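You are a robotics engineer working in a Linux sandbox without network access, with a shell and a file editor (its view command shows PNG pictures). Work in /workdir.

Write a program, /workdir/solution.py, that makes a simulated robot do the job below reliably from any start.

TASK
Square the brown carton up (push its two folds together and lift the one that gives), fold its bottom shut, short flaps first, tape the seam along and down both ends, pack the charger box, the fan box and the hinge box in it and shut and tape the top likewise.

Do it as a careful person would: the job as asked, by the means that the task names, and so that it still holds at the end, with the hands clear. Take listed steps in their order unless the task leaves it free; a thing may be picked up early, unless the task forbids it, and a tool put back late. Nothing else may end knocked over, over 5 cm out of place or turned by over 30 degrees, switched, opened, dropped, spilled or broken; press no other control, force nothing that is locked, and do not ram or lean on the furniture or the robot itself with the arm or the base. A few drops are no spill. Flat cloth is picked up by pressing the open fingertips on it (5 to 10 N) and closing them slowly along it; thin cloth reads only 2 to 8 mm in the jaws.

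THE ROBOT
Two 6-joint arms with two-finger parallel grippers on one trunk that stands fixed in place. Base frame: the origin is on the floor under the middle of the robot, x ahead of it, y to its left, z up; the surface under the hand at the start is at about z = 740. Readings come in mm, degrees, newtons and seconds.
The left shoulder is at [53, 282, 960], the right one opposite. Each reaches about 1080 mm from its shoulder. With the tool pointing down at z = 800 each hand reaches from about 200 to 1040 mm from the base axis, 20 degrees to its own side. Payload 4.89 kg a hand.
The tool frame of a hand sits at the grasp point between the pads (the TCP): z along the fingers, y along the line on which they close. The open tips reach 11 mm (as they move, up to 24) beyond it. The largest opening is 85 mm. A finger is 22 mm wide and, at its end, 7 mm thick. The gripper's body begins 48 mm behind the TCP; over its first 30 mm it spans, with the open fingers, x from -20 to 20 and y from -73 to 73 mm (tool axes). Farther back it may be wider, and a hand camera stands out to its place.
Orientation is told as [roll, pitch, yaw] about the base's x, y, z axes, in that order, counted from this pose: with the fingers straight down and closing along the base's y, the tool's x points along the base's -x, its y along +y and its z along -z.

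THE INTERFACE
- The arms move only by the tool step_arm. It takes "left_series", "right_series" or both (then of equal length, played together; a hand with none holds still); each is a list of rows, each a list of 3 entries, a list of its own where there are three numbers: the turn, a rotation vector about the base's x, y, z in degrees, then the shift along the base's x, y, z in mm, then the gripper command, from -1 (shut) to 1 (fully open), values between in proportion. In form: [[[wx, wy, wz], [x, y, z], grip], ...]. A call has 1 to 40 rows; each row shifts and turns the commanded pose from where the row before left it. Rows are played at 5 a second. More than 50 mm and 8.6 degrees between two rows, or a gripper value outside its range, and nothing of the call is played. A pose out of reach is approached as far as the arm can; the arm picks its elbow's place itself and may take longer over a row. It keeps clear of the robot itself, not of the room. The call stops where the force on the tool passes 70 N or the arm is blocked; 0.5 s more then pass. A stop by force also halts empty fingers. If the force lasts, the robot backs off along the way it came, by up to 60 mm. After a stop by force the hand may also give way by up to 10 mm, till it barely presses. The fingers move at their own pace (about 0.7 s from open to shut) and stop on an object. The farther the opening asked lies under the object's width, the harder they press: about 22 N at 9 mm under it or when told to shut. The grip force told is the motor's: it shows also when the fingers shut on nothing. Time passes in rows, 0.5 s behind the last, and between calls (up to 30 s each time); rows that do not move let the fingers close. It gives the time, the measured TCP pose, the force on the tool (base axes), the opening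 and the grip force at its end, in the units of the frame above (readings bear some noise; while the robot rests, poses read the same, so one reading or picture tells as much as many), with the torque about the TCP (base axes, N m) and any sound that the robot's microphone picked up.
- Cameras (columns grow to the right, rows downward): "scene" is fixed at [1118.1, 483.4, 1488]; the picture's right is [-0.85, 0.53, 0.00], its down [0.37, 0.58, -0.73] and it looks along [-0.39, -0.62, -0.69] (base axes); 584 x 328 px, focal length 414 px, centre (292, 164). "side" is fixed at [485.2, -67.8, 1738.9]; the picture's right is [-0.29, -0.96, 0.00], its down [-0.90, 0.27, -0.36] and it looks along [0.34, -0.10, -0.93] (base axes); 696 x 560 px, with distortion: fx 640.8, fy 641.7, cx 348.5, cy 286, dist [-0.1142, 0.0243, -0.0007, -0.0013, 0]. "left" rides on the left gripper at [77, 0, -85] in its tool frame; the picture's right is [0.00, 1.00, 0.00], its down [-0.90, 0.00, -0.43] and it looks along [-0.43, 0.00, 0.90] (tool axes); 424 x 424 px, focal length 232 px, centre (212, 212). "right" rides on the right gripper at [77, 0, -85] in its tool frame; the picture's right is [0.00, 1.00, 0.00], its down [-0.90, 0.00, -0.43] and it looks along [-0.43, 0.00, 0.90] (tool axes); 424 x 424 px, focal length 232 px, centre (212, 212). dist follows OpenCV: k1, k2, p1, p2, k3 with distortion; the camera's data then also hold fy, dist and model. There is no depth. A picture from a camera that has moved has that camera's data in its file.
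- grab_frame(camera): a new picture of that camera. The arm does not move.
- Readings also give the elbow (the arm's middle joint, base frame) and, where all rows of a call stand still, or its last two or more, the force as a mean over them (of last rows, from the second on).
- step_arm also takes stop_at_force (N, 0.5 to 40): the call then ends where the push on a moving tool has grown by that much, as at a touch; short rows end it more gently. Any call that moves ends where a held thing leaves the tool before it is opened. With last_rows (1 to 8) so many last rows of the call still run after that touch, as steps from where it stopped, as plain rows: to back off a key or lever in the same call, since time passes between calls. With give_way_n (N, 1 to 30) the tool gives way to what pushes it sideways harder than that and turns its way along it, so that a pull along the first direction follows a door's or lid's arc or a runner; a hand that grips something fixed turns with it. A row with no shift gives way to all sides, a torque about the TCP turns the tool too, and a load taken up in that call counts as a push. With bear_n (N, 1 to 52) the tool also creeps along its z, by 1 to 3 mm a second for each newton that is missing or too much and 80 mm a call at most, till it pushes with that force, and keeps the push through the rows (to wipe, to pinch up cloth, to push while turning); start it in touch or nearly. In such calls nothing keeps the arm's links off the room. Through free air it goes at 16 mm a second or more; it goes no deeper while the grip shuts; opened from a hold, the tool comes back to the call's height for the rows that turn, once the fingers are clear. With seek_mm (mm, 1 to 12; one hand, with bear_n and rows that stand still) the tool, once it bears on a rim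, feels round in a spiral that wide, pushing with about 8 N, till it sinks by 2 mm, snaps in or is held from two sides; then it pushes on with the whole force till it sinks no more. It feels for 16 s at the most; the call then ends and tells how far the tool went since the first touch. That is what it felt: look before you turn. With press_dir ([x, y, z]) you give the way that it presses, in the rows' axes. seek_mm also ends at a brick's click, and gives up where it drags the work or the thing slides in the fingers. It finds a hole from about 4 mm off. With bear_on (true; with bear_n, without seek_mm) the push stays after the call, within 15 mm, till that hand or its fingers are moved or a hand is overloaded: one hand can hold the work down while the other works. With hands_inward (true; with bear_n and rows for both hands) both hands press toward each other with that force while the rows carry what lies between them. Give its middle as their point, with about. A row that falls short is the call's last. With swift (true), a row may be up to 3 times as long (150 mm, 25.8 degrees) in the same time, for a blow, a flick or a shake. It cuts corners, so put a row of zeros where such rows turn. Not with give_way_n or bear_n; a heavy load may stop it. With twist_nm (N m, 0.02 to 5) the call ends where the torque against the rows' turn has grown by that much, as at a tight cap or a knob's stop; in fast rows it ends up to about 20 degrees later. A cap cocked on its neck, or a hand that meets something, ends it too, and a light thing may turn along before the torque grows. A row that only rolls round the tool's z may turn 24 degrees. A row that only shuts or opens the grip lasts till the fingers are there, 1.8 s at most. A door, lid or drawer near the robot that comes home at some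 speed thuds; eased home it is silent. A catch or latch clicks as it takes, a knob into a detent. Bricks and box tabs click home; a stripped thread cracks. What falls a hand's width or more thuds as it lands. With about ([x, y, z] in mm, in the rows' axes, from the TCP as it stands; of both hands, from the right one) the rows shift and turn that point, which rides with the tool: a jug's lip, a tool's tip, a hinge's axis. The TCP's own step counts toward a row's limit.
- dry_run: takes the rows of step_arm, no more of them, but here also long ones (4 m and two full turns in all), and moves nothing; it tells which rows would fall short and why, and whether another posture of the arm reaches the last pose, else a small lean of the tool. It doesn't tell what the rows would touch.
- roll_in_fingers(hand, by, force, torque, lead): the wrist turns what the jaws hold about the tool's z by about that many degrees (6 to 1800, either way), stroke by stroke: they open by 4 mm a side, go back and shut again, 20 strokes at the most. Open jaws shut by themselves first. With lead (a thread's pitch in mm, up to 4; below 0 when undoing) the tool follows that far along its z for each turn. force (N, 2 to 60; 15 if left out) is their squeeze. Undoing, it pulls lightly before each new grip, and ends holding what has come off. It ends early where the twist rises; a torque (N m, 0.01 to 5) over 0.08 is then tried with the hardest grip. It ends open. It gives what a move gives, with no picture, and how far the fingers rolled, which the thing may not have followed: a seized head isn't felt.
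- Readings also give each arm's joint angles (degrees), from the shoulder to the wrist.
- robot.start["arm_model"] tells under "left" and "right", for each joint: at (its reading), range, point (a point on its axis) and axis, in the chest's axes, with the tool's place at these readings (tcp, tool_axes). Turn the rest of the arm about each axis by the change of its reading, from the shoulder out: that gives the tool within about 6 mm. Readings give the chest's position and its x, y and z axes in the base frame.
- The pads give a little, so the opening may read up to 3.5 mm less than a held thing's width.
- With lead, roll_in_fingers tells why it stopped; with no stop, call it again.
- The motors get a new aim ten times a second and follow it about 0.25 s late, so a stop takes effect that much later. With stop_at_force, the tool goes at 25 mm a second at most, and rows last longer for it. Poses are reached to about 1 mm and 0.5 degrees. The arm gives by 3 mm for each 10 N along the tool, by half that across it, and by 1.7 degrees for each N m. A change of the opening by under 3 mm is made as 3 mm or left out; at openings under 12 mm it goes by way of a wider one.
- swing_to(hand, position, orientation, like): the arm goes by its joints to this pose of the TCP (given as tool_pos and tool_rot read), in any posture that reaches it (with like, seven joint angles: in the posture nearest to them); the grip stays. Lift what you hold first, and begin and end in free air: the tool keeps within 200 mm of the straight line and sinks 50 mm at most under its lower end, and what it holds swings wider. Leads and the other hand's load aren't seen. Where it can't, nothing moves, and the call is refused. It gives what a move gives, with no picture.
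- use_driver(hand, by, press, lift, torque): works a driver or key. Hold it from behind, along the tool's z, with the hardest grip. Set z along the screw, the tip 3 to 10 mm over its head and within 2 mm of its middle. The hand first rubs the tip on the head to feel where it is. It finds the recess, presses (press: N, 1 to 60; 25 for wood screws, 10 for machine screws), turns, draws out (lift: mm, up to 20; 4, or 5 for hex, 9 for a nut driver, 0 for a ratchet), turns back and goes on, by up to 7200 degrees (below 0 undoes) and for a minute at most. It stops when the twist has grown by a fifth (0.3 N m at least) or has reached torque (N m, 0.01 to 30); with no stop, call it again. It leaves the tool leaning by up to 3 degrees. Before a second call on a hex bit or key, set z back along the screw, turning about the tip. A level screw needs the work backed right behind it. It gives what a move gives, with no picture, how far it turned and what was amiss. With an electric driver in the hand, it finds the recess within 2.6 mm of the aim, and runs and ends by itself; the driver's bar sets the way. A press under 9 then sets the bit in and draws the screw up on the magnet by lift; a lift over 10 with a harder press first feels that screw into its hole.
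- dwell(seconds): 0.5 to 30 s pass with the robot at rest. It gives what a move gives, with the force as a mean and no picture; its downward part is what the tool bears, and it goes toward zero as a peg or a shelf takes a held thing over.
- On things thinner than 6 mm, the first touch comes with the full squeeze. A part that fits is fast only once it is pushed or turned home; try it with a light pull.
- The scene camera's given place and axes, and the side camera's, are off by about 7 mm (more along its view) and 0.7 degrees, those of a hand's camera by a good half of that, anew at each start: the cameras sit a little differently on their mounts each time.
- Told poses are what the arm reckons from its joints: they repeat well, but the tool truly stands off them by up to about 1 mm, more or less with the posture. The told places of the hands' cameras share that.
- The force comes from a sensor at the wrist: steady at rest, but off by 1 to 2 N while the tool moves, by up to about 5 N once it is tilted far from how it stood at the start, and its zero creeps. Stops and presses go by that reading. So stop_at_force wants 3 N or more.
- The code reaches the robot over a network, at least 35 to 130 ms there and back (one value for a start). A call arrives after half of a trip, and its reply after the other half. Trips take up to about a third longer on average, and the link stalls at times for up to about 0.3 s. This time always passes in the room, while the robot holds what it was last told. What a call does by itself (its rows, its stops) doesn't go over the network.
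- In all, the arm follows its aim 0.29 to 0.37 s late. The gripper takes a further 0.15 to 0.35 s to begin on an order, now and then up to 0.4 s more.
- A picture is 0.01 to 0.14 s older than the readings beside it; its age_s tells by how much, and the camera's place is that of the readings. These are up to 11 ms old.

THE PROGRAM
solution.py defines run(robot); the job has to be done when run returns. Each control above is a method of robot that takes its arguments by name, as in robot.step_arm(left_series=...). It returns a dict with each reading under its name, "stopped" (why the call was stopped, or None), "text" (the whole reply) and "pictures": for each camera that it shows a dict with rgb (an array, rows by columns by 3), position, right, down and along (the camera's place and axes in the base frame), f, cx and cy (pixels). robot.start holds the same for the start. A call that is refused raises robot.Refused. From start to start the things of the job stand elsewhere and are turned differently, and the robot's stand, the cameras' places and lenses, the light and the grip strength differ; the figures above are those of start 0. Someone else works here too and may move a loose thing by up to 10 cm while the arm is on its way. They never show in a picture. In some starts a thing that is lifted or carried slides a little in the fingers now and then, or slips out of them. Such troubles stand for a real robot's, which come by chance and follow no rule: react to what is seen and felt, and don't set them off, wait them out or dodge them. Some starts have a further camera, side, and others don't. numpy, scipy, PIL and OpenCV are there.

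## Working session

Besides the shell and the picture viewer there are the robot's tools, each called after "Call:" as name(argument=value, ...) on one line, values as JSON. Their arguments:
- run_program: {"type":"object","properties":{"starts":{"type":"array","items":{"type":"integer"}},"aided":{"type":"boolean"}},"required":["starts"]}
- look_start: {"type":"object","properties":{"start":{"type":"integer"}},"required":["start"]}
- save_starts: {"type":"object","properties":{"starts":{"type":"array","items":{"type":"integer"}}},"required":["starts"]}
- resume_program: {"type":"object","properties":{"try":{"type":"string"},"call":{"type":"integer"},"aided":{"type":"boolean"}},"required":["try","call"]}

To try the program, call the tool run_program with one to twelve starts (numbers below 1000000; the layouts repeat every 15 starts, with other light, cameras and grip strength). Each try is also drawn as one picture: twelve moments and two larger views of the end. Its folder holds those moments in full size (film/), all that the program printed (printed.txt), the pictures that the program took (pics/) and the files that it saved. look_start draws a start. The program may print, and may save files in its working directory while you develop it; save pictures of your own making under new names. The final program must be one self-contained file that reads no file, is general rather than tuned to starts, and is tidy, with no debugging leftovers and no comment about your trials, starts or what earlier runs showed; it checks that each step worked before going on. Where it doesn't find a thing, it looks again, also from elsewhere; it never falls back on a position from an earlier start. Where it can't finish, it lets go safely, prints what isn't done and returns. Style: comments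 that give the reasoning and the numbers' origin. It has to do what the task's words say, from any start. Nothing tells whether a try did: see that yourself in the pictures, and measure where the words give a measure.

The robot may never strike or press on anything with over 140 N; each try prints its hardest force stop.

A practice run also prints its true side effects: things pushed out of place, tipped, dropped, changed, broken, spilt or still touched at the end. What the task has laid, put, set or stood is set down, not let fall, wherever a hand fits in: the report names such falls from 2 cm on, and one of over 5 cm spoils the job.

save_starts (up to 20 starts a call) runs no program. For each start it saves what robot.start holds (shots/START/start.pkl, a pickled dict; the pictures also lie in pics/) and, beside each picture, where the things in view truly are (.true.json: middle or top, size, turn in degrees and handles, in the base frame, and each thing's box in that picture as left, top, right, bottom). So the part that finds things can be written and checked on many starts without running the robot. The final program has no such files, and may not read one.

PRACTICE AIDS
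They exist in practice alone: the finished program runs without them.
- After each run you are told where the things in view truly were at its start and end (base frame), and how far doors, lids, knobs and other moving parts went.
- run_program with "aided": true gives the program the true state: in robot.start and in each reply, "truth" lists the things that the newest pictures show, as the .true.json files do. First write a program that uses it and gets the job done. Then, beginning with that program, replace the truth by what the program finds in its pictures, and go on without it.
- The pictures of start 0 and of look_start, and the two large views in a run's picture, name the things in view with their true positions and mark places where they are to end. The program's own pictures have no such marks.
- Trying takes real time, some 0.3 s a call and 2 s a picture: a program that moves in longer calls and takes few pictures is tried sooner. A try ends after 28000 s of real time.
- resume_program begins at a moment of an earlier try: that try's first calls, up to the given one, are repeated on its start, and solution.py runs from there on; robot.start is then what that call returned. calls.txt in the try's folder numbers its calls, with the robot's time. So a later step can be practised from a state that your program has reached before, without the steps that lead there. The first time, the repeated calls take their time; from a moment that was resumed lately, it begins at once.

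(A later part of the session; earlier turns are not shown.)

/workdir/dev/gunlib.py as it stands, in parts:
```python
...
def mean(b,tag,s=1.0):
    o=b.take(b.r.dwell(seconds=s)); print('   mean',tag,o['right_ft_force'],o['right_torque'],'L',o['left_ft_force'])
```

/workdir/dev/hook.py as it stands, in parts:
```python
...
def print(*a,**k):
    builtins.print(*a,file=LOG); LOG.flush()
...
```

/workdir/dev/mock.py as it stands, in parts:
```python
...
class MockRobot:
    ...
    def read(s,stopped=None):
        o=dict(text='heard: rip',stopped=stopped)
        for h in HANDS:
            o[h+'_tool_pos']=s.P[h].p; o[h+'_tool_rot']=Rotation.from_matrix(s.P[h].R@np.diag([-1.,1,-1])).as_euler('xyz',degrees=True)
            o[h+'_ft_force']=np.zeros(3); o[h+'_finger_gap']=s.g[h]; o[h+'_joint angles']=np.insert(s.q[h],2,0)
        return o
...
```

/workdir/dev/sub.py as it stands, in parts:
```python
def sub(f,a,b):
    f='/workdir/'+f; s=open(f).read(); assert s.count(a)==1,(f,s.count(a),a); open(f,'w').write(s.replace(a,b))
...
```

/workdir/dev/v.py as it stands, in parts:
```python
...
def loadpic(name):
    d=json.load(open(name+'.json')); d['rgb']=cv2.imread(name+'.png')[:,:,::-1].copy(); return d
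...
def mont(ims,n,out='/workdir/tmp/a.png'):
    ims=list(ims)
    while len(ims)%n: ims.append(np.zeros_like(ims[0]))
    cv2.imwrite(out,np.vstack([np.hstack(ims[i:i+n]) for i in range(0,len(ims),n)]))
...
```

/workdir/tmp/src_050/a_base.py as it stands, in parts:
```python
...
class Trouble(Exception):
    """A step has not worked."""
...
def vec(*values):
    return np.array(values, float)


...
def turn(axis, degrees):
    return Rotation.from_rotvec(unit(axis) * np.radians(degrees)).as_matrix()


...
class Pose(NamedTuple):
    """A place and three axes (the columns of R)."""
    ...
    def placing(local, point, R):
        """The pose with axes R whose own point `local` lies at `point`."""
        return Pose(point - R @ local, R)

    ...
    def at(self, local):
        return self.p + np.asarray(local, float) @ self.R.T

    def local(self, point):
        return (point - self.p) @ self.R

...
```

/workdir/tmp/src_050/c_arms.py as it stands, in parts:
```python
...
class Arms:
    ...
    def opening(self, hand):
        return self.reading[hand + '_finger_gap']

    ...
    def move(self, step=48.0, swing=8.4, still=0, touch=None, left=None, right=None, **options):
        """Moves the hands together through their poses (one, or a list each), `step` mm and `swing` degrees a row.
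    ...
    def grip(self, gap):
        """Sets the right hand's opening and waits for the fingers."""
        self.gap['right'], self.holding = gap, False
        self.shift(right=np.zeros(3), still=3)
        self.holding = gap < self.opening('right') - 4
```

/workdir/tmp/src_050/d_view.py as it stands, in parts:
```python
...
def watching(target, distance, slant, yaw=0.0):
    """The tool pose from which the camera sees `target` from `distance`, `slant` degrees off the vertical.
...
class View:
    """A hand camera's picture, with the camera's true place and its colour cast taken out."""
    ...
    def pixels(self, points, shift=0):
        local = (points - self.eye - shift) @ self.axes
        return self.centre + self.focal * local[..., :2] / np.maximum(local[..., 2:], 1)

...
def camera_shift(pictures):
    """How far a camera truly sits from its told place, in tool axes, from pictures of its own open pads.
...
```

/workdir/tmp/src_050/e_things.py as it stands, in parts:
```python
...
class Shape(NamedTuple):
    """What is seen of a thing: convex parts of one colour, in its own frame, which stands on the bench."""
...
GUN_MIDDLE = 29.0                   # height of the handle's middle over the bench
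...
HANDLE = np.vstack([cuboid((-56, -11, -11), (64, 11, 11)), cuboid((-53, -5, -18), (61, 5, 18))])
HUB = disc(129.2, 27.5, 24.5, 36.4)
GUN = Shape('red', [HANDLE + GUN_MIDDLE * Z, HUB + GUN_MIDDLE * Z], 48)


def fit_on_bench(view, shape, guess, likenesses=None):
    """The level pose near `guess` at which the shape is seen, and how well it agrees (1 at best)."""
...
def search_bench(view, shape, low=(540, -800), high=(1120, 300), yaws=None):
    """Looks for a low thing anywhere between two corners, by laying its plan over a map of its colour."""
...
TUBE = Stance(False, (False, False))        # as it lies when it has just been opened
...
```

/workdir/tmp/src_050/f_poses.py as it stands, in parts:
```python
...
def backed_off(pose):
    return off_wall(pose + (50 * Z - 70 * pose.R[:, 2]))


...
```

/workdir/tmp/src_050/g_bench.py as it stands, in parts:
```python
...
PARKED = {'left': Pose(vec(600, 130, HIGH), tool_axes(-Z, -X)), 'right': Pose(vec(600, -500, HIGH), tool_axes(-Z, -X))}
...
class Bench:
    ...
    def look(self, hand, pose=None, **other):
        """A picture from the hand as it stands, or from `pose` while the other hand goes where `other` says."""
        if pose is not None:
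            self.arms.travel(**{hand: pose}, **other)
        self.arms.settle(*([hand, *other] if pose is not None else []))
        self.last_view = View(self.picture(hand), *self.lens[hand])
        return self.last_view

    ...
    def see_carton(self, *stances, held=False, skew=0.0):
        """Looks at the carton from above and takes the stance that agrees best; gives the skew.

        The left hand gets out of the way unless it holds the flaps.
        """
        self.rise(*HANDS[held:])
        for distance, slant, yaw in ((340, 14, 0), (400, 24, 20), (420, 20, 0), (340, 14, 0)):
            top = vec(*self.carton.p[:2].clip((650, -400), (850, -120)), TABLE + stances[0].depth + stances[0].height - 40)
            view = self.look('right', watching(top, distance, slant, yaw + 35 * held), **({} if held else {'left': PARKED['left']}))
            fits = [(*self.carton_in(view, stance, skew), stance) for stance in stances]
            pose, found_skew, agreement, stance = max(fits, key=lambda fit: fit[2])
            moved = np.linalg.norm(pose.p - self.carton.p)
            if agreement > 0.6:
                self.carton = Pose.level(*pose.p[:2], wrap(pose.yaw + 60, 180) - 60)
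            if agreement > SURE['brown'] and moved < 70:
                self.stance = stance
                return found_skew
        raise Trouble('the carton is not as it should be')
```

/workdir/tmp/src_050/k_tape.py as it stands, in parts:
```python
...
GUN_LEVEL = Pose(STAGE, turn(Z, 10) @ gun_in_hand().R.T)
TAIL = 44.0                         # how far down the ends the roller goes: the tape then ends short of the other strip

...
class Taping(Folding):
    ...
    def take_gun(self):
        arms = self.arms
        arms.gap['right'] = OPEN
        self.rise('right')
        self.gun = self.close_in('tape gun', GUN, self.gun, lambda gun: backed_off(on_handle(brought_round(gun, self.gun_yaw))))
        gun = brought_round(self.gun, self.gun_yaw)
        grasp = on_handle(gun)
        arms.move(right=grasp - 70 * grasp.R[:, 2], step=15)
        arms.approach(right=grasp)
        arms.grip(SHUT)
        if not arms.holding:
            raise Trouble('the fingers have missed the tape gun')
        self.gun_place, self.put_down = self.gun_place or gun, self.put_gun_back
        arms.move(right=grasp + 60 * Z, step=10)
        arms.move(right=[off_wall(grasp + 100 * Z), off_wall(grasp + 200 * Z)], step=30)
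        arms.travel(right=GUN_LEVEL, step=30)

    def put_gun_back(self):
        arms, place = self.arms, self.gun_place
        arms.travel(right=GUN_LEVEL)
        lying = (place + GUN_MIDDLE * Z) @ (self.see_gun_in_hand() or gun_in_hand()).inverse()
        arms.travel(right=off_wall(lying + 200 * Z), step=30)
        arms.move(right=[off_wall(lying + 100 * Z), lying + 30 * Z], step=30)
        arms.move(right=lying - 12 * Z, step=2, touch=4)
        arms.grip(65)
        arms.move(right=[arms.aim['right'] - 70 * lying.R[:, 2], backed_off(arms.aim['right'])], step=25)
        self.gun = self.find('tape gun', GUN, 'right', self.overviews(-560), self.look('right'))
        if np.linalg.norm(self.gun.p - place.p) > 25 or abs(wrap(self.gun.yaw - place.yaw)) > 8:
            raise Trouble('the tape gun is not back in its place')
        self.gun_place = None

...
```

```bash
cd /workdir; grep -A32 "^== 11" runs/052_start35/log.txt | cut -c1-190; grep -E "^#33[0-9]|^#34[0-9]" runs/052_start35/trace.txt | cut -c1-150; ls runs/052_start35/pics | tail -30 | tr '\n' ' '
```

```text
== 11 #332 t759 carton (773,-220,-42.7)
   #335 search_bench red (767,-645,0.0) q0.90
   #340 STOP stopped in row 6 (right hand): the held thing left the tool; the commanded pose is now the measured one
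!! taping the top: the thing has slipped out of the fingers #340 move<take_gun<tape
   #342 MOVED red tape gun [ 860. -627.  769.    0.    0.] > [ 754. -449.  768.   26.  176.]
  <trouble> #342 t779 c[824.0, -165.0, 792.0] yaw-42.0 tilt90 kbf=90 ktf=90 kw=91 fbf=90 ftf=90 lbf=90 ltf=90 lw=89 rbf=90 rtf=90 rw=89 
Trouble in taping the top: the thing has slipped out of the fingers.
   #343 STOP stopped in row 4 (left hand): the held thing left the tool; the commanded pose is now the measured one
   #349 MOVED charger box [ 781. -228.  765.  -41.    0.] > [ 768. -217.  765.  -41.    0.]
   #349 MOVED fan box [ 780. -228.  795.  139.    0.] > [ 768. -217.  795.  139.    0.]
   #349 MOVED hinge box [ 779. -229.  820.  -41.    0.] > [ 767. -217.  820.  -41.    0.]
   #349 fit_carton S11a (766,-215,-42.1) skew0.0 q0.85 true [ 760.5 -211.   792. ] yaw -42.0 k91.4
   #349 fit_carton S11 (764,-213,-42.3) skew0.0 q0.81 true [ 760.5 -211.   792. ] yaw -42.0 k91.4
   #349 fit_carton S10 (779,-219,-42.2) skew0.0 q0.58 true [ 760.5 -211.   792. ] yaw -42.0 k91.4
   #356 fit_carton S11 (762,-211,-42.7) skew0.0 q0.87 true [ 760.5 -211.5  792. ] yaw -42.0 k91.4
   #359 search_bench red (774,-401,135.3) q0.50
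   #362 search_bench red (633,-478,-168.2) q0.33
   #365 search_bench red (627,-478,-163.4) q0.45
   #368 search_bench red (813,-449,-178.3) q0.33
   #371 search_bench red (808,-453,179.9) q0.32
   #374 search_bench red (656,-469,22.4) q0.49
!! taping the top: the tape gun is not to be seen #374 find<close_in<take_gun
  <trouble> #376 t835 c[811.0, -154.0, 792.0] yaw-42.0 tilt90 kbf=90 ktf=90 kw=91 fbf=90 ftf=90 lbf=90 ltf=90 lw=89 rbf=90 rtf=90 rw=89 
Trouble in taping the top: the tape gun is not to be seen.
   #377 STOP stopped in row 4 (left hand): the held thing left the tool; the commanded pose is now the measured one
   #383 MOVED charger box [ 769. -217.  765.  -41.    0.] > [ 757. -207.  765.  -41.    0.]
   #383 MOVED fan box [ 769. -217.  795.  139.    0.] > [ 757. -207.  795.  139.    0.]
   #383 MOVED hinge box [ 767. -218.  820.  -41.    0.] > [ 756. -208.  820.  -41.    0.]
   #383 fit_carton S11a (756,-206,-42.1) skew0.0 q0.83 true [ 749.5 -202.   792. ] yaw -42.0 k91.4
   #383 fit_carton S11 (753,-203,-41.9) skew0.0 q0.81 true [ 749.5 -202.   792. ] yaw -42.0 k91.4
   #383 fit_carton S10 (768,-209,-42.2) skew0.0 q0.59 true [ 749.5 -202.   792. ] yaw -42.0 k91.4
   #386 STOP stopped in row 4 (left hand): the held thing left the tool; the commanded pose is now the measured one
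   #391 fit_carton S11 (751,-201,-42.5) skew0.0 q0.91 true [ 750.5 -202.   792. ] yaw -42.0 k91.4
#330 t758 see_carton r[ 779.4 -225.5 1057.3] F[-0.1  0.4 -0.9] g0 
#333 t766 close_in r[ 752.3 -623.5  873.7] F[-0.2 -1.3 -2.1] g85 
#336 t769 take_gun r[ 753.8 -645.5  824. ] F[-0.4 -1.1 -1.7] g85 
#337 t773 take_gun r[ 801.3 -645.3  773. ] F[-0.5 -1.3 -2.1] g85 
#338 t775 grip r[ 801.4 -645.6  772.9] F[-2.5 -0.6  0.1] g22 
#339 t777 take_gun r[ 801.4 -645.1  833.5] F[-0.4 -1.  -3.6] g26 
#340 t779 take_gun r[ 801.4 -618.3  973.1] F[-0.3 -1.5 -2. ] g0 T
#343 t781 back_off l[ 726.3 -180.5  933.5] F[ 0.8 -0.3 -2.3] g65 r[ 737.9 -618.9 1041.4] F[-0.3 -1.5 -2.2] g0 T
#344 t782 back_off l[ 725.  -178.7  950.3] F[ 0.9 -0.3 -2.6] g65 r[ 732.7 -618.  1046.7] F[-0.2 -0.9 -2.4] g0 
#345 t783 rise l[ 724.9 -178.9 1044.9] F[ 0.9 -0.9 -2.6] g65 
#346 t785 <lambda> l[ 600.1  129.8 1045.9] F[ 0.6 -0.5 -0.5] g65 
#347 t793 see_carton l[ 600.1  130.  1045.8] F[ 0.3  0.  -0.4] g65 r[ 775.5 -220.8 1059.4] F[-0.3  0.2 -0.9] g0 
459_right.json 459_right.png 462_right.json 462_right.png 465_right.json 465_right.png 466_scene.json 466_scene.png 467_side.json 467_side.png 474_right.json 474_right.png 481_right.json 481_right.png 484_right.json 484_right.png 487_right.json 487_right.png 490_right.json 490_right.png 494_right.json 494_right.png 497_right.json 497_right.png 500_right.json 500_right.png 501_scene.json 501_scene.png 502_side.json 502_side.png 
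```

View /workdir/runs/052_start35/film.png

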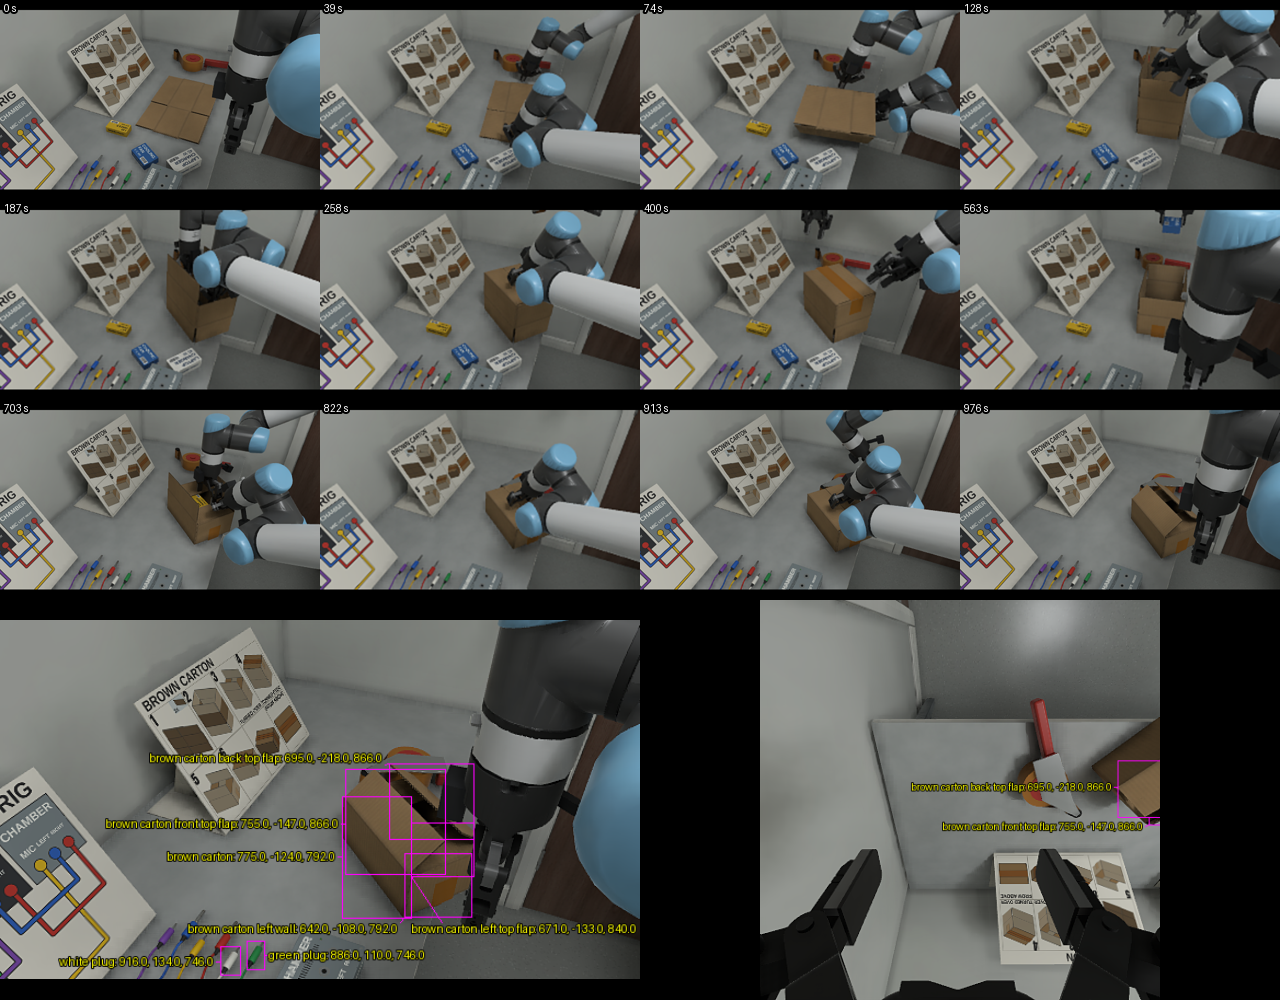

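```bash
cd /workdir; show(){ echo "-- $1"; awk -v a=$2 -v b=$3 '{n=substr($1,2)+0; if(n>=a&&n<=b) print}' runs/$1/trace.txt | cut -c1-130; grep -E "#($4) MOVED" runs/$1/log.txt; }; show 052_start31 97 100 '10[0-4]'; show 052_start39 154 159 '16[0-3]'; show 052_start30 275 279 '28[0-3]'; show 052_start37 210 214 '21[5-8]';  show 052_start37 238 241 '24[2-5]'; grep -h "slipped" runs/049_*/log.txt | grep '!!'; for d in runs/052_*; do echo $d $(grep -A3 " grip " $d/trace.txt | grep -E "take_gun|grip" | grep -oE " g2[0-9]" | tr -d '\n'); done
```

```text
-- 052_start31
#97 t247 take_gun r[ 749.1 -700.2  772. ] F[-0.4  0.   1.9] g85 
#98 t249 grip r[ 748.2 -700.5  772.6] F[-1.6 -0.6  3.4] g22 
#99 t251 take_gun r[ 748.1 -700.5  831.4] F[ 0.3 -0.5 -2.4] g22 
#100 t253 take_gun r[ 747.9 -662.5  960.2] F[ 0.1 -0.1  1.2] g0 T thud
-- 052_start39
#154 t360 rise l[ 810.5 -155.1 1036.3] F[-0.8 -1.5  0.8] g0 
#155 t365 tape l[ 599.7  131.  1036.7] F[ 0.6 -0.2  0.8] g0 
#156 t372 put_gun_back r[ 652.  -424.9 1165.5] F[-1.2  0.  -2.1] g22 
#159 t377 put_gun_back r[ 805.9 -594.9  973.8] F[-1.6 -0.7  2. ] g0 T thud
   #160 MOVED red tape gun [ 705. -398. 1162.   10.    1.] > [ 813. -624.  770.  -38.    0.]
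-- 052_start30
#275 t639 take_box r[669.2  22.2 812.6] F[-0.4  0.1 -0.4] g69 
#276 t641 take_box r[669.1  22.4 770.7] F[-0.1 -0.8  0.1] g69 
#277 t644 grip r[669.   22.4 770.8] F[ 0.1 -0.7  0.5] g41 
#278 t647 take_box r[668.7  21.9 967.2] F[ 0.4 -0.3 -0.6] g41 
#279 t648 put_in r[682.1 -39.2 995.9] F[-0.3 -0.3 -0.5] g36 T thud
   #280 MOVED hinge box [668.  21. 753. -87.   0.] > [ 698.  -17.  753. -105.    0.]
-- 052_start37
#210 t495 take_box r[706.   27.4 819.8] F[-0.5 -0.2  0.5] g82 
#211 t498 take_box r[705.9  27.5 769.3] F[-0.3 -0.2 -0.1] g82 
#212 t500 grip r[706.   27.4 769.4] F[-0.3 -0.1  0.2] g54 
#213 t504 take_box r[705.8  27.9 968.2] F[-0.6 -0.2 -2.3] g54 
#214 t506 put_in r[ 719.4 -116.2 1036.6] F[-0.2  0.1 -0.1] g48 T thud
   #215 MOVED charger box [704.  26. 758.  37.   0.] > [714. -96. 758.   0.   0.]
-- 052_start37
#238 t548 take_box r[800.4  -7.6 820.6] F[-0.4 -0.5  0.3] g81 
#239 t551 take_box r[800.6  -7.3 770.3] F[-0.5 -0.4  0.7] g81 
#240 t554 grip r[800.5  -7.4 769.7] F[-0.1 -1.   0.9] g54 
#241 t556 take_box r[800.7  -7.3 871. ] F[ 0.2 -0.6 -0.6] g48 T
!! packing the hinge box: the thing has slipped out of the fingers #255 move<take_box<pack
!! taping the top: the thing has slipped out of the fingers #375 move<put_gun_back<tape
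runs/052_start30 g22 g22 g22 g22 g22 g22 g22 g22
runs/052_start31 g22 g22 g22 g22 g22 g22 g22 g22 g22 g22
runs/052_start32 g22 g22 g22 g22 g22 g22 g22 g22
runs/052_start33 g22 g22 g22 g22 g22 g22 g22 g22
runs/052_start35 g22 g22 g22 g22 g22 g26
runs/052_start36 g22 g22 g22 g22 g22 g22 g22 g22
runs/052_start37 g22 g22 g22 g22 g22 g22 g22 g22
runs/052_start38 g22 g22 g22 g22 g22 g22 g22 g22
runs/052_start39 g22 g22 g22 g22 g22 g22 g22 g22 g22 g22 g22 g22
runs/052_start40 g22 g22 g22 g22 g22 g22 g22 g22
runs/052_start41 g22 g22 g22 g22 g22 g22 g22 g22
runs/052_start42 g22 g22 g22 g22 g22 g22 g22 g22
```

```bash
cd /workdir; sed -n 1,45p runs/052_start32/log.txt | grep -vE "search_bench (white|blue|yellow|red)" | cut -c1-170; grep -hE "leant|>>" runs/052_*/log.txt | sed -E 's/#[0-9]+//; s/[0-9.]+/N/g' | sort | uniq -c | sort -rn | head -12 | cut -c1-200
```

```text
   #5 search_bench brown (801,-55,-90.7) q0.97
== 1 #5 t4 carton (801,-55,-90.7)
   #14 search_bench brown (703,-77,-79.4) q0.97
   #39 fit_carton L00 (737,-257,-79.8) skew-18.1 q0.97 true [ 732.5 -237.5  818.5] yaw -79.0 k88.0
!! squaring the carton up: the tube is not square #39 square_up<g
  <trouble> #41 t100 c[733.0, -240.0, 742.0] yaw-79.0 tilt0 kbf=0 ktf=0 kw=88 fbf=-0 ftf=0 lbf=0 ltf=0 lw=92 rbf=-0 rtf=-0 rw=92 
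Trouble in squaring the carton up: the tube is not square.
   #45 fit_carton L00 (728,-209,-80.1) skew18.1 q0.97 true [ 732.5 -237.5  818.5] yaw -79.0 k88.0
   #61 fit_carton L00 (738,-256,-80.5) skew8.0 q0.96 true [ 737. -261.  817.] yaw -80.0 k101.7
   #64 fit_carton L00 (738,-246,-80.9) skew20.3 q0.97 true [ 737. -261.  817.] yaw -80.0 k101.7
!! squaring the carton up: the tube is not square #64 square_up<g
  <trouble> #66 t157 c[734.0, -246.0, 742.0] yaw-80.0 tilt0 kbf=0 ktf=0 kw=102 lbf=-0 ltf=-0 lw=78 rbf=-0 rtf=-0 rw=78 
Trouble in squaring the carton up: the tube is not square.
   #70 fit_carton L00 (737,-255,-80.0) skew14.1 q0.96 true [ 737. -261.  817.] yaw -80.0 k101.7
   #73 fit_carton L00 (737,-254,-80.2) skew15.3 q0.97 true [ 737. -261.  817.] yaw -80.0 k101.7
== 2 #73 t164 carton (737,-254,-80.2)
   #86 fit_carton S00 (727,-248,-80.3) skew-0.4 q0.83 true [ 725.5 -249.5  866. ] yaw -80.0 k90.1
   #86 fit_carton L00 (776,-250,-80.4) skew-9.3 q0.23 true [ 725.5 -249.5  866. ] yaw -80.0 k90.1
   #99 fit_carton S00 (719,-231,-42.3) skew-0.1 q0.81 true [ 717.5 -232.5  866. ] yaw -42.0 k90.5
== 3 #99 t231 carton (719,-231,-42.3)
  <tuck_short_flaps> #107 t254 c[665.0, -289.0, 866.0] yaw-42.0 tilt90 kbf=0 ktf=0 kw=92 fbf=0 ftf=0 lbf=95 ltf=-0 lw=88 rbf=95 rtf=-0 rw=88 
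   #119 fit_carton S01a (728,-226,-40.8) skew0.0 q0.89 true [ 724.5 -226.   866. ] yaw -40.0 k92.3
   #119 fit_carton S01 (726,-225,-41.1) skew0.0 q0.82 true [ 724.5 -226.   866. ] yaw -40.0 k92.3
   #119 fit_carton S00 (708,-222,-13.7) skew-50.2 q0.18 true [ 724.5 -226.   866. ] yaw -40.0 k92.3
   #126 fit_carton S01 (723,-222,-40.9) skew0.0 q0.90 true [ 726.  -226.5  866. ] yaw -40.0 k92.4
== 4 #126 t295 carton (723,-222,-40.9)
   #144 MOVED red tape gun [ 809. -573.  769.    5.    0.] > [ 900. -371. 1114.  124.   94.]
   #144 in hand [42.8 34.9  1.  -1.9] 0.99
   #160 MOVED red tape gun [ 900. -371. 1114.  124.   94.] > [ 796. -285. 1076.  -41.   90.]
   #160 in hand [44.2 33.   4.4 -1.2] 0.99
   #163 STOP stopped in row 1 (left hand): the held thing left the tool; the commanded pose is now the measured one
   #178 MOVED red tape gun [ 796. -285. 1076.  -41.   90.] > [ 583. -104. 1055.  -41.   89.]
   #178 in hand [43.9 35.   2.2  0.9] 0.98
   #190 >> heard: snap
   #197 MOVED red tape gun [ 583. -104. 1055.  -41.   89.] > [ 704. -397. 1159.   11.    4.]
   #197 in hand [43.2 33.8  2.  -1.4] 0.99
   #204 MOVED red tape gun [ 704. -397. 1159.   11.    4.] > [ 806. -572.  769.    5.    0.]
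   #208 fit_carton S01a (729,-227,-40.7) skew0.0 q0.89 true [ 726.5 -227.   866. ] yaw -40.0 k92.4
   #208 fit_carton S01 (728,-225,-40.8) skew0.0 q0.94 true [ 726.5 -227.   866. ] yaw -40.0 k92.4
     84     >> right hand out of reach, approached as far as the arm can: row N (row N: joint N at its end (N is at the shoulder); short by N mm and N degrees)
     23     >> heard: snap
      4     >> heard: thud
```

```bash
cd /workdir; ls runs/052_*/end_*.png | tr '\n' ' '; python3 - <<'E'
import cv2,glob,numpy as np
fs=sorted(glob.glob('runs/052_*/end_left.png'))[:6]+sorted(glob.glob('runs/052_*/end_right.png'))[:6]
ims=[]
for f in fs:
    im=cv2.resize(cv2.imread(f),None,fx=.7,fy=.7); cv2.putText(im,f[14:-4],(3,12),0,.4,(255,255,0)); ims.append(im)
while len(ims)%4: ims.append(ims[0]*0)
cv2.imwrite('tmp/a.png',np.vstack([np.hstack(ims[i:i+4]) for i in range(0,len(ims),4)]))
E
```

```text
runs/052_start30/end_left.png runs/052_start30/end_right.png runs/052_start31/end_left.png runs/052_start32/end_left.png runs/052_start33/end_left.png runs/052_start33/end_right.png runs/052_start36/end_left.png runs/052_start36/end_right.png runs/052_start37/end_left.png runs/052_start37/end_right.png runs/052_start38/end_left.png runs/052_start39/end_left.png runs/052_start39/end_right.png runs/052_start40/end_left.png runs/052_start40/end_right.png runs/052_start41/end_left.png runs/052_start42/end_left.png 
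```

View /workdir/tmp/a.png

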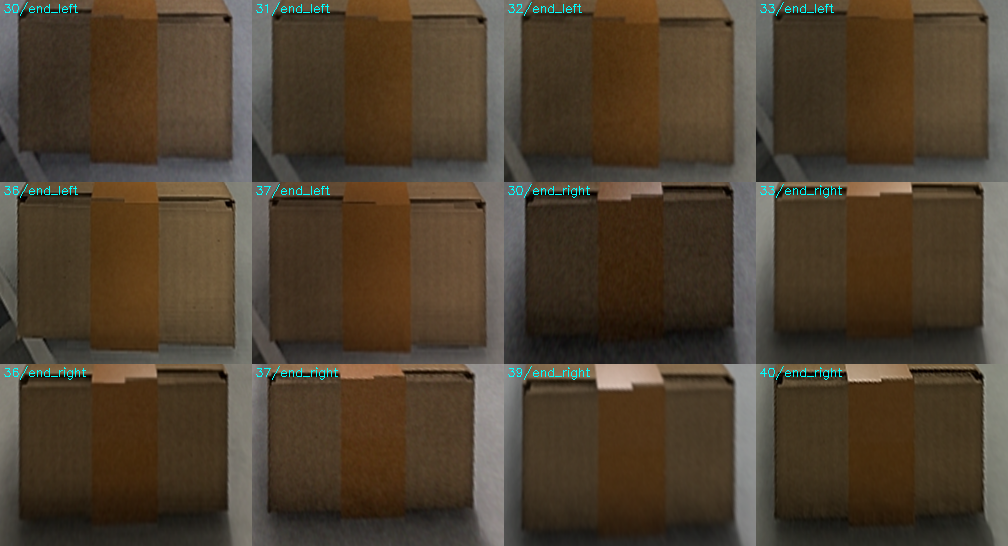

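```bash
cd /workdir; for d in runs/049_* runs/052_*; do grep -m1 "fit_carton L00" $d/log.txt | awk '{print $4,$5,$9,$10,$11,$NF}' | tr '\n' ';'; done | fold -w 220; echo; python3 - <<'E'
import re,glob,collections,numpy as np
C=collections.defaultdict(list);E=collections.defaultdict(list)
for d in sorted(glob.glob('/workdir/runs/052_*')):
    prev=None;n=0
    for l in open(d+'/trace.txt'):
        m=re.search(r'press (\S+) e\[(.*?)\] f\[(.*?)\]',l); k=m and m[1]
        if k!=prev and prev: C[prev].append(n); E[prev].append(last); n=0
        if m: n+=1; last=[float(x) for x in (m[2]+' '+m[3]).split()]
        prev=k
for k in C: e=np.array(E[k]); print(k.ljust(9),'n',len(C[k]),'max it',max(C[k]),'mean %.1f'%np.mean(C[k]),'ex %.0f..%.0f ez %.0f..%.0f'%(e[:,0].min(),e[:,0].max(),e[:,1].min(),e[:,1].max()),'fx %.0f..%.0f fy %.0f..%.0f fz %.0f..%.0f'%(e[:,2].min(),e[:,2].max(),e[:,3].min(),e[:,3].max(),e[:,4].min(),e[:,4].max()))
E
```

```text
(734,-296,-77.1) skew0.0 733.5 -297. 818.5] k87.9;(732,-236,-78.9) skew0.6 730.5 -237.5 818.5] k87.9;(766,-234,-79.8) skew0.9 766.5 -235. 818.5] k87.8;(766,-234,-80.1) skew0.8    q0.95;(737,-257,-88.3) skew0.4    q0.96;(
737,-237,-79.6) skew-0.1    q0.96;(762,-238,-79.5) skew-0.3 761.5 -237.5 818.5] k88.0;(772,-237,-80.7) skew1.6    q0.96;(761,-258,-82.4) skew-0.2 761. -257. 818.5] k87.8;(736,-236,-78.9) skew0.2    q0.97;(740,-246,-83.6)
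 skew0.9    q0.95;(734,-275,-84.0) skew-1.6 732.5 -278. 818.5] k87.8;(735,-235,-79.8) skew1.6 734.5 -237.5 818.5] k87.8;(734,-295,-77.4) skew0.5 733.5 -297. 818.5] k88.1;(737,-257,-79.8) skew-18.1 732.5 -237.5 818.5] k88
.0;(735,-236,-80.2) skew-0.8    q0.97;(766,-236,-80.2) skew0.2 764.5 -236. 818.5] k87.8;(741,-257,-89.2) skew1.4 738. -260. 818.5] k87.8;(735,-235,-80.5) skew0.9 730.5 -237. 818.5] k87.8;(763,-237,-79.6) skew0.9 762.5 -2
37. 818.5] k87.8;(762,-236,-78.9) skew0.3    q0.96;(759,-255,-79.7) skew0.5 758.5 -257. 818.5] k87.8;(736,-237,-79.8) skew0.7 734.5 -238. 818.5] k87.8;(738,-234,-79.2) skew2.1 737.5 -237. 818.5] k87.9;
113,-44   n 23 max it 4 mean 2.6 ex -1..5 ez 0..0 fx 6..7 fy -1..1 fz -1..2
113,-28   n 23 max it 3 mean 1.9 ex -4..3 ez 0..0 fx 6..7 fy -1..1 fz -2..1
113,-10   n 23 max it 2 mean 1.3 ex -5..2 ez 0..0 fx 6..7 fy -1..1 fz -2..0
103,0     n 23 max it 4 mean 2.9 ex -5..2 ez -3..0 fx 0..8 fy -1..1 fz 8..11
80,0      n 23 max it 4 mean 1.7 ex -5..2 ez -3..0 fx 0..2 fy -1..0 fz 8..11
55,0      n 46 max it 4 mean 2.0 ex -5..2 ez -3..0 fx -1..2 fy -2..1 fz 8..12
10,0      n 23 max it 3 mean 1.3 ex -5..2 ez -4..0 fx 1..2 fy -1..1 fz 9..11
-40,0     n 23 max it 3 mean 2.2 ex -5..2 ez -5..-1 fx -1..2 fy -1..1 fz 9..10
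-100,0    n 23 max it 3 mean 3.0 ex -5..2 ez -7..-2 fx -2..0 fy -2..0 fz 9..12
-113,-9   n 23 max it 7 mean 5.5 ex -3..6 ez -7..-2 fx -7..-6 fy -1..0 fz 0..2
-113,-26  n 23 max it 3 mean 1.5 ex -3..6 ez -7..-2 fx -7..-6 fy -1..0 fz -0..2
-113,-44  n 23 max it 3 mean 1.5 ex -3..7 ez -7..-2 fx -8..-6 fy -1..1 fz 0..2
```

```bash
cd /workdir; python3 - <<'E'
import cv2,glob,numpy as np,json
fs=sorted(glob.glob('runs/052_start35/pics/*_right.png'))
print([f.split('/')[-1][:3] for f in fs][-22:])
E
cat dev/v.py | head -30; cat dev/sub.py
```

```text
['414', '417', '420', '423', '432', '440', '443', '446', '450', '453', '456', '459', '462', '465', '474', '481', '484', '487', '490', '494', '497', '500']
import json,glob,pickle,time
for f in sorted(glob.glob('/workdir/src/*.py')): exec(compile(open(f).read(),f,'exec'))
np.set_printoptions(precision=1,suppress=True,linewidth=200)
def loadpic(name):
    d=json.load(open(name+'.json')); d['rgb']=cv2.imread(name+'.png')[:,:,::-1].copy(); return d
def toolof(pic):
    ax=np.column_stack([-np.array(pic['down']),pic['right'],pic['along']]); R=Rotation.from_matrix(ax@CAMERA_AXES.T).as_matrix()
    return Pose(vec(*pic['position'])-R@CAMERA_AT,R)
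def truth(name):
    d=json.load(open(name+'.true.json'))
    return {t['name']:t for t in d} if isinstance(d,list) else d
def draw(view,pic,parts,sc=2,im=None,col=(0,255,0)):
    if im is None: im=cv2.resize((255*(pic['rgb'][:,:,::-1]/255.)**0.75).astype(np.uint8),None,fx=sc,fy=sc,interpolation=cv2.INTER_CUBIC)
    for p in parts: cv2.polylines(im,[cv2.convexHull(np.round(((view.pixels(p)+0.5)*sc-0.5).clip(-1e4,1e4)*16).astype(np.int32))],True,col,1,cv2.LINE_AA,shift=4)
    return im
def mont(ims,n,out='/workdir/tmp/a.png'):
    ims=list(ims)
    while len(ims)%n: ims.append(np.zeros_like(ims[0]))
    cv2.imwrite(out,np.vstack([np.hstack(ims[i:i+n]) for i in range(0,len(ims),n)]))
_cal={}
def cview(d,n):
    h=n[0]
    if (d,h) not in _cal:
        P=[loadpic(f'{d}/{h}{k}') for k in '01']; _cal[d,h]=(camera_shift(P),View(P[0]).cast)
    pic=loadpic(f'{d}/{n}'); sh,cast=_cal[d,h]; return View(pic,sh,cast),pic
def sub(f,a,b):
    f='/workdir/'+f; s=open(f).read(); assert s.count(a)==1,(f,s.count(a),a); open(f,'w').write(s.replace(a,b))
def between(f,a,b,new):
    """replace from the start of a up to (not including) b; b=None: to the end"""
    f='/workdir/'+f; s=open(f).read(); assert s.count(a)==1,(f,s.count(a),a); i=s.index(a); j=len(s) if b is None else s.index(b,i); open(f,'w').write(s[:i]+new+s[j:])
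```

```bash
cd /workdir; python3 - <<'E'
exec(open('dev/v.py').read())
ims=[]
for n in ('440','443','474','481'):
    pic=loadpic(f'runs/052_start35/pics/{n}_right'); ims.append((255*(pic['rgb'][:,:,::-1]/255.)**0.75).astype(np.uint8))
mont(ims,4)
E
```

```text
(no output)
```

View /workdir/tmp/a.png

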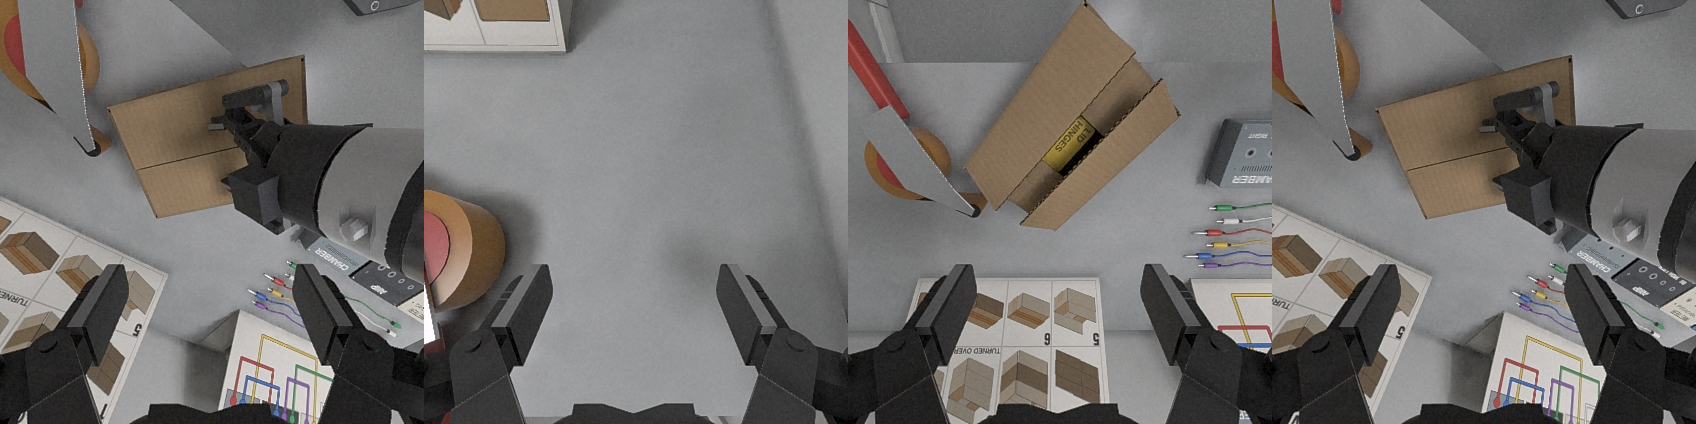

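```bash
cd /workdir
python3 - <<'E'
exec(open('dev/sub.py').read())
sub('src/g_bench.py','''        The left hand gets out of the way unless it holds the flaps.
''','''        The left hand gets out of the way unless it holds the flaps.  The lying tube is seen from farther
        in front, since only its mouth shows the skew.
''')
sub('src/g_bench.py','''            view = self.look('right', watching(top, distance, slant, yaw + 35 * held), **({} if held else {'left': PARKED['left']}))
''','''            above = watching(top, distance, slant + 20 * (stances[0] == TUBE), yaw + 35 * held)
            view = self.look('right', above, **({} if held else {'left': PARKED['left']}))
''')
sub('src/k_tape.py','''        arms.move(right=grasp + 60 * Z, step=10)
''','''        opening = arms.opening('right')
        arms.move(right=grasp + 60 * Z, step=10)
        if abs(arms.opening('right') - opening) > 2.5:
            self.set_gun_down(grasp)
            raise Trouble('the tape gun has rolled between the pads')
''')
sub('src/k_tape.py','''        arms.move(right=lying - 12 * Z, step=2, touch=4)
        arms.grip(65)
        arms.move(right=[arms.aim['right'] - 70 * lying.R[:, 2], backed_off(arms.aim['right'])], step=25)
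''','''        self.set_gun_down(lying)
''')
sub('src/k_tape.py','''    def put_gun_back(self):
''','''    def set_gun_down(self, lying):
        """Lowers the gun till it touches, near the hand's pose `lying`, and takes the hand off it."""
        arms = self.arms
        arms.move(right=lying - 12 * Z, step=2, touch=4)
        arms.grip(65)
        arms.move(right=[arms.aim['right'] - 70 * lying.R[:, 2], backed_off(arms.aim['right'])], step=25)

    def put_gun_back(self):
''')
sub('src/k_tape.py','''# how far down the ends the roller goes: the tape then ends short of the other strip''','''# how far down the ends the roller goes: the tape then reaches half way down''')
E
python3 - <<'E'
exec(open('/workdir/dev/v.py').read())
import os
d='/workdir/runs/052_start35/pics/'
fs=sorted(glob.glob(d+'*_right.png'))
P=[loadpic(f[:-4]) for f in fs[:2]]; print(fs[:2]); sh=camera_shift(P[::-1]); cast=View(P[1]).cast
out=[]
for n in ('446','450','453','456','459','462'):
    pic=loadpic(d+n+'_right'); v=View(pic,sh,cast)
    g=Pose.placing(vec(93,0,0),vec(754,-449,740),turn(Z,26))
    u,w=np.meshgrid(np.arange(-90,290,1.),np.arange(100,-110,-1.))
    px=v.pixels(g.at(np.dstack([u,w,np.full_like(u,50)]))).astype(np.float32)
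    im=cv2.remap((255*(pic['rgb'][:,:,::-1]/255.)**0.75).astype(np.uint8),px[...,0],px[...,1],cv2.INTER_CUBIC)
    for x in range(-50,290,50): cv2.line(im,(x+90,0),(x+90,6),(0,255,0))
    for y in (-50,0,50): cv2.line(im,(0,100-y),(6,100-y),(0,255,0))
    out.append(im); print(n,g.local(v.eye))
mont(out,3)
E
```

```text
['/workdir/runs/052_start35/pics/000_right.png', '/workdir/runs/052_start35/pics/005_right.png']
446 [-128.5  -88.6  486.2]
450 [-89.2  -7.4 485.5]
453 [-137.6 -106.4  485.2]
456 [ -39.9 -122.2  486.4]
459 [ -0.7  23.7 244.4]
462 [-17.4  29.4 246. ]
```

View /workdir/tmp/a.png

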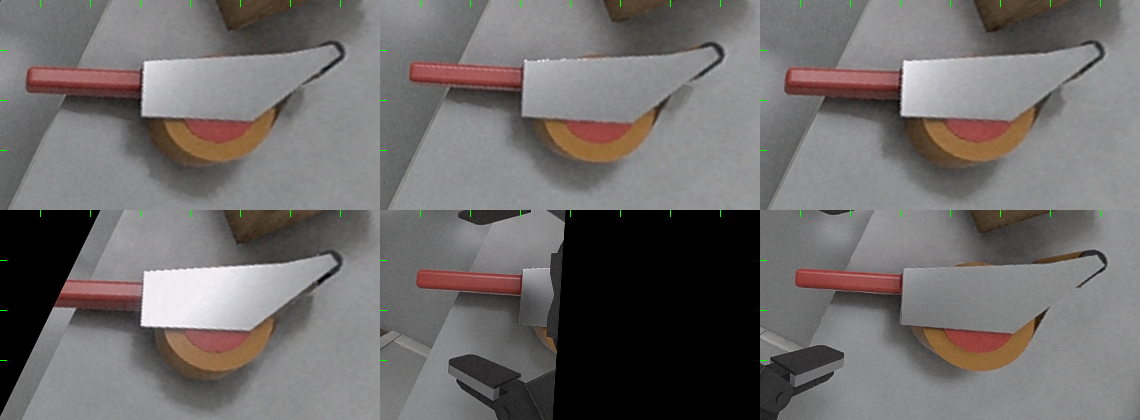

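```bash
cd /workdir; python3 - <<'E'
exec(open('dev/sub.py').read())
sub('src/e_things.py','''GUN = Shape('red', [HANDLE + GUN_MIDDLE * Z, HUB + GUN_MIDDLE * Z], 48)
''','''GUN = Shape('red', [HANDLE + GUN_MIDDLE * Z, HUB + GUN_MIDDLE * Z], 48)
# On its wrong side, the gun's plate covers the front of the handle and most of the hub.
GUN_OVER = Shape('red', [np.minimum(HANDLE, 53) + GUN_MIDDLE * Z, HUB[HUB[:, 1] > 36] * (1, -1, 1) + GUN_MIDDLE * Z], 48)
''')
E
python3 - <<'E'
exec(open('/workdir/dev/v.py').read())
def test(run,ns):
    d=f'/workdir/runs/{run}/pics/'
    fs=sorted(glob.glob(d+'*_right.png'))
    P=[loadpic(f[:-4]) for f in fs[:2]]; sh=camera_shift(P[::-1]); cast=View(P[1]).cast
    for n in ns:
        v=View(loadpic(d+n+'_right'),sh,cast)
        print(run,n,*[f'({p.p[0]:.0f},{p.p[1]:.0f},{p.yaw:.0f}) q{q:.2f}' for p,q in (search_bench(v,s) for s in (GUN,GUN_OVER))])
test('052_start35',('005','446','450','453','456','462'))
for r in (30,31,36,40): test(f'052_start{r}',('005',))
E
```

```text
052_start35 005 (770,-649,5) q0.92 (770,-649,5) q0.70
052_start35 446 (813,-452,180) q0.34 (659,-469,23) q0.78
052_start35 450 (629,-477,-165) q0.45 (654,-468,-158) q0.84
052_start35 453 (808,-450,-179) q0.36 (658,-470,23) q0.77
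052_start35 456 (652,-473,-158) q0.72 (657,-471,23) q0.72
052_start35 462 (657,-464,-159) q0.82 (656,-465,-158) q0.91
052_start30 005 (719,-599,5) q0.92 (719,-599,5) q0.69
052_start31 005 (713,-713,8) q0.92 (713,-714,8) q0.72
052_start36 005 (700,-608,6) q0.92 (700,-608,6) q0.70
052_start40 005 (847,-651,-8) q0.91 (848,-651,-7) q0.69
```

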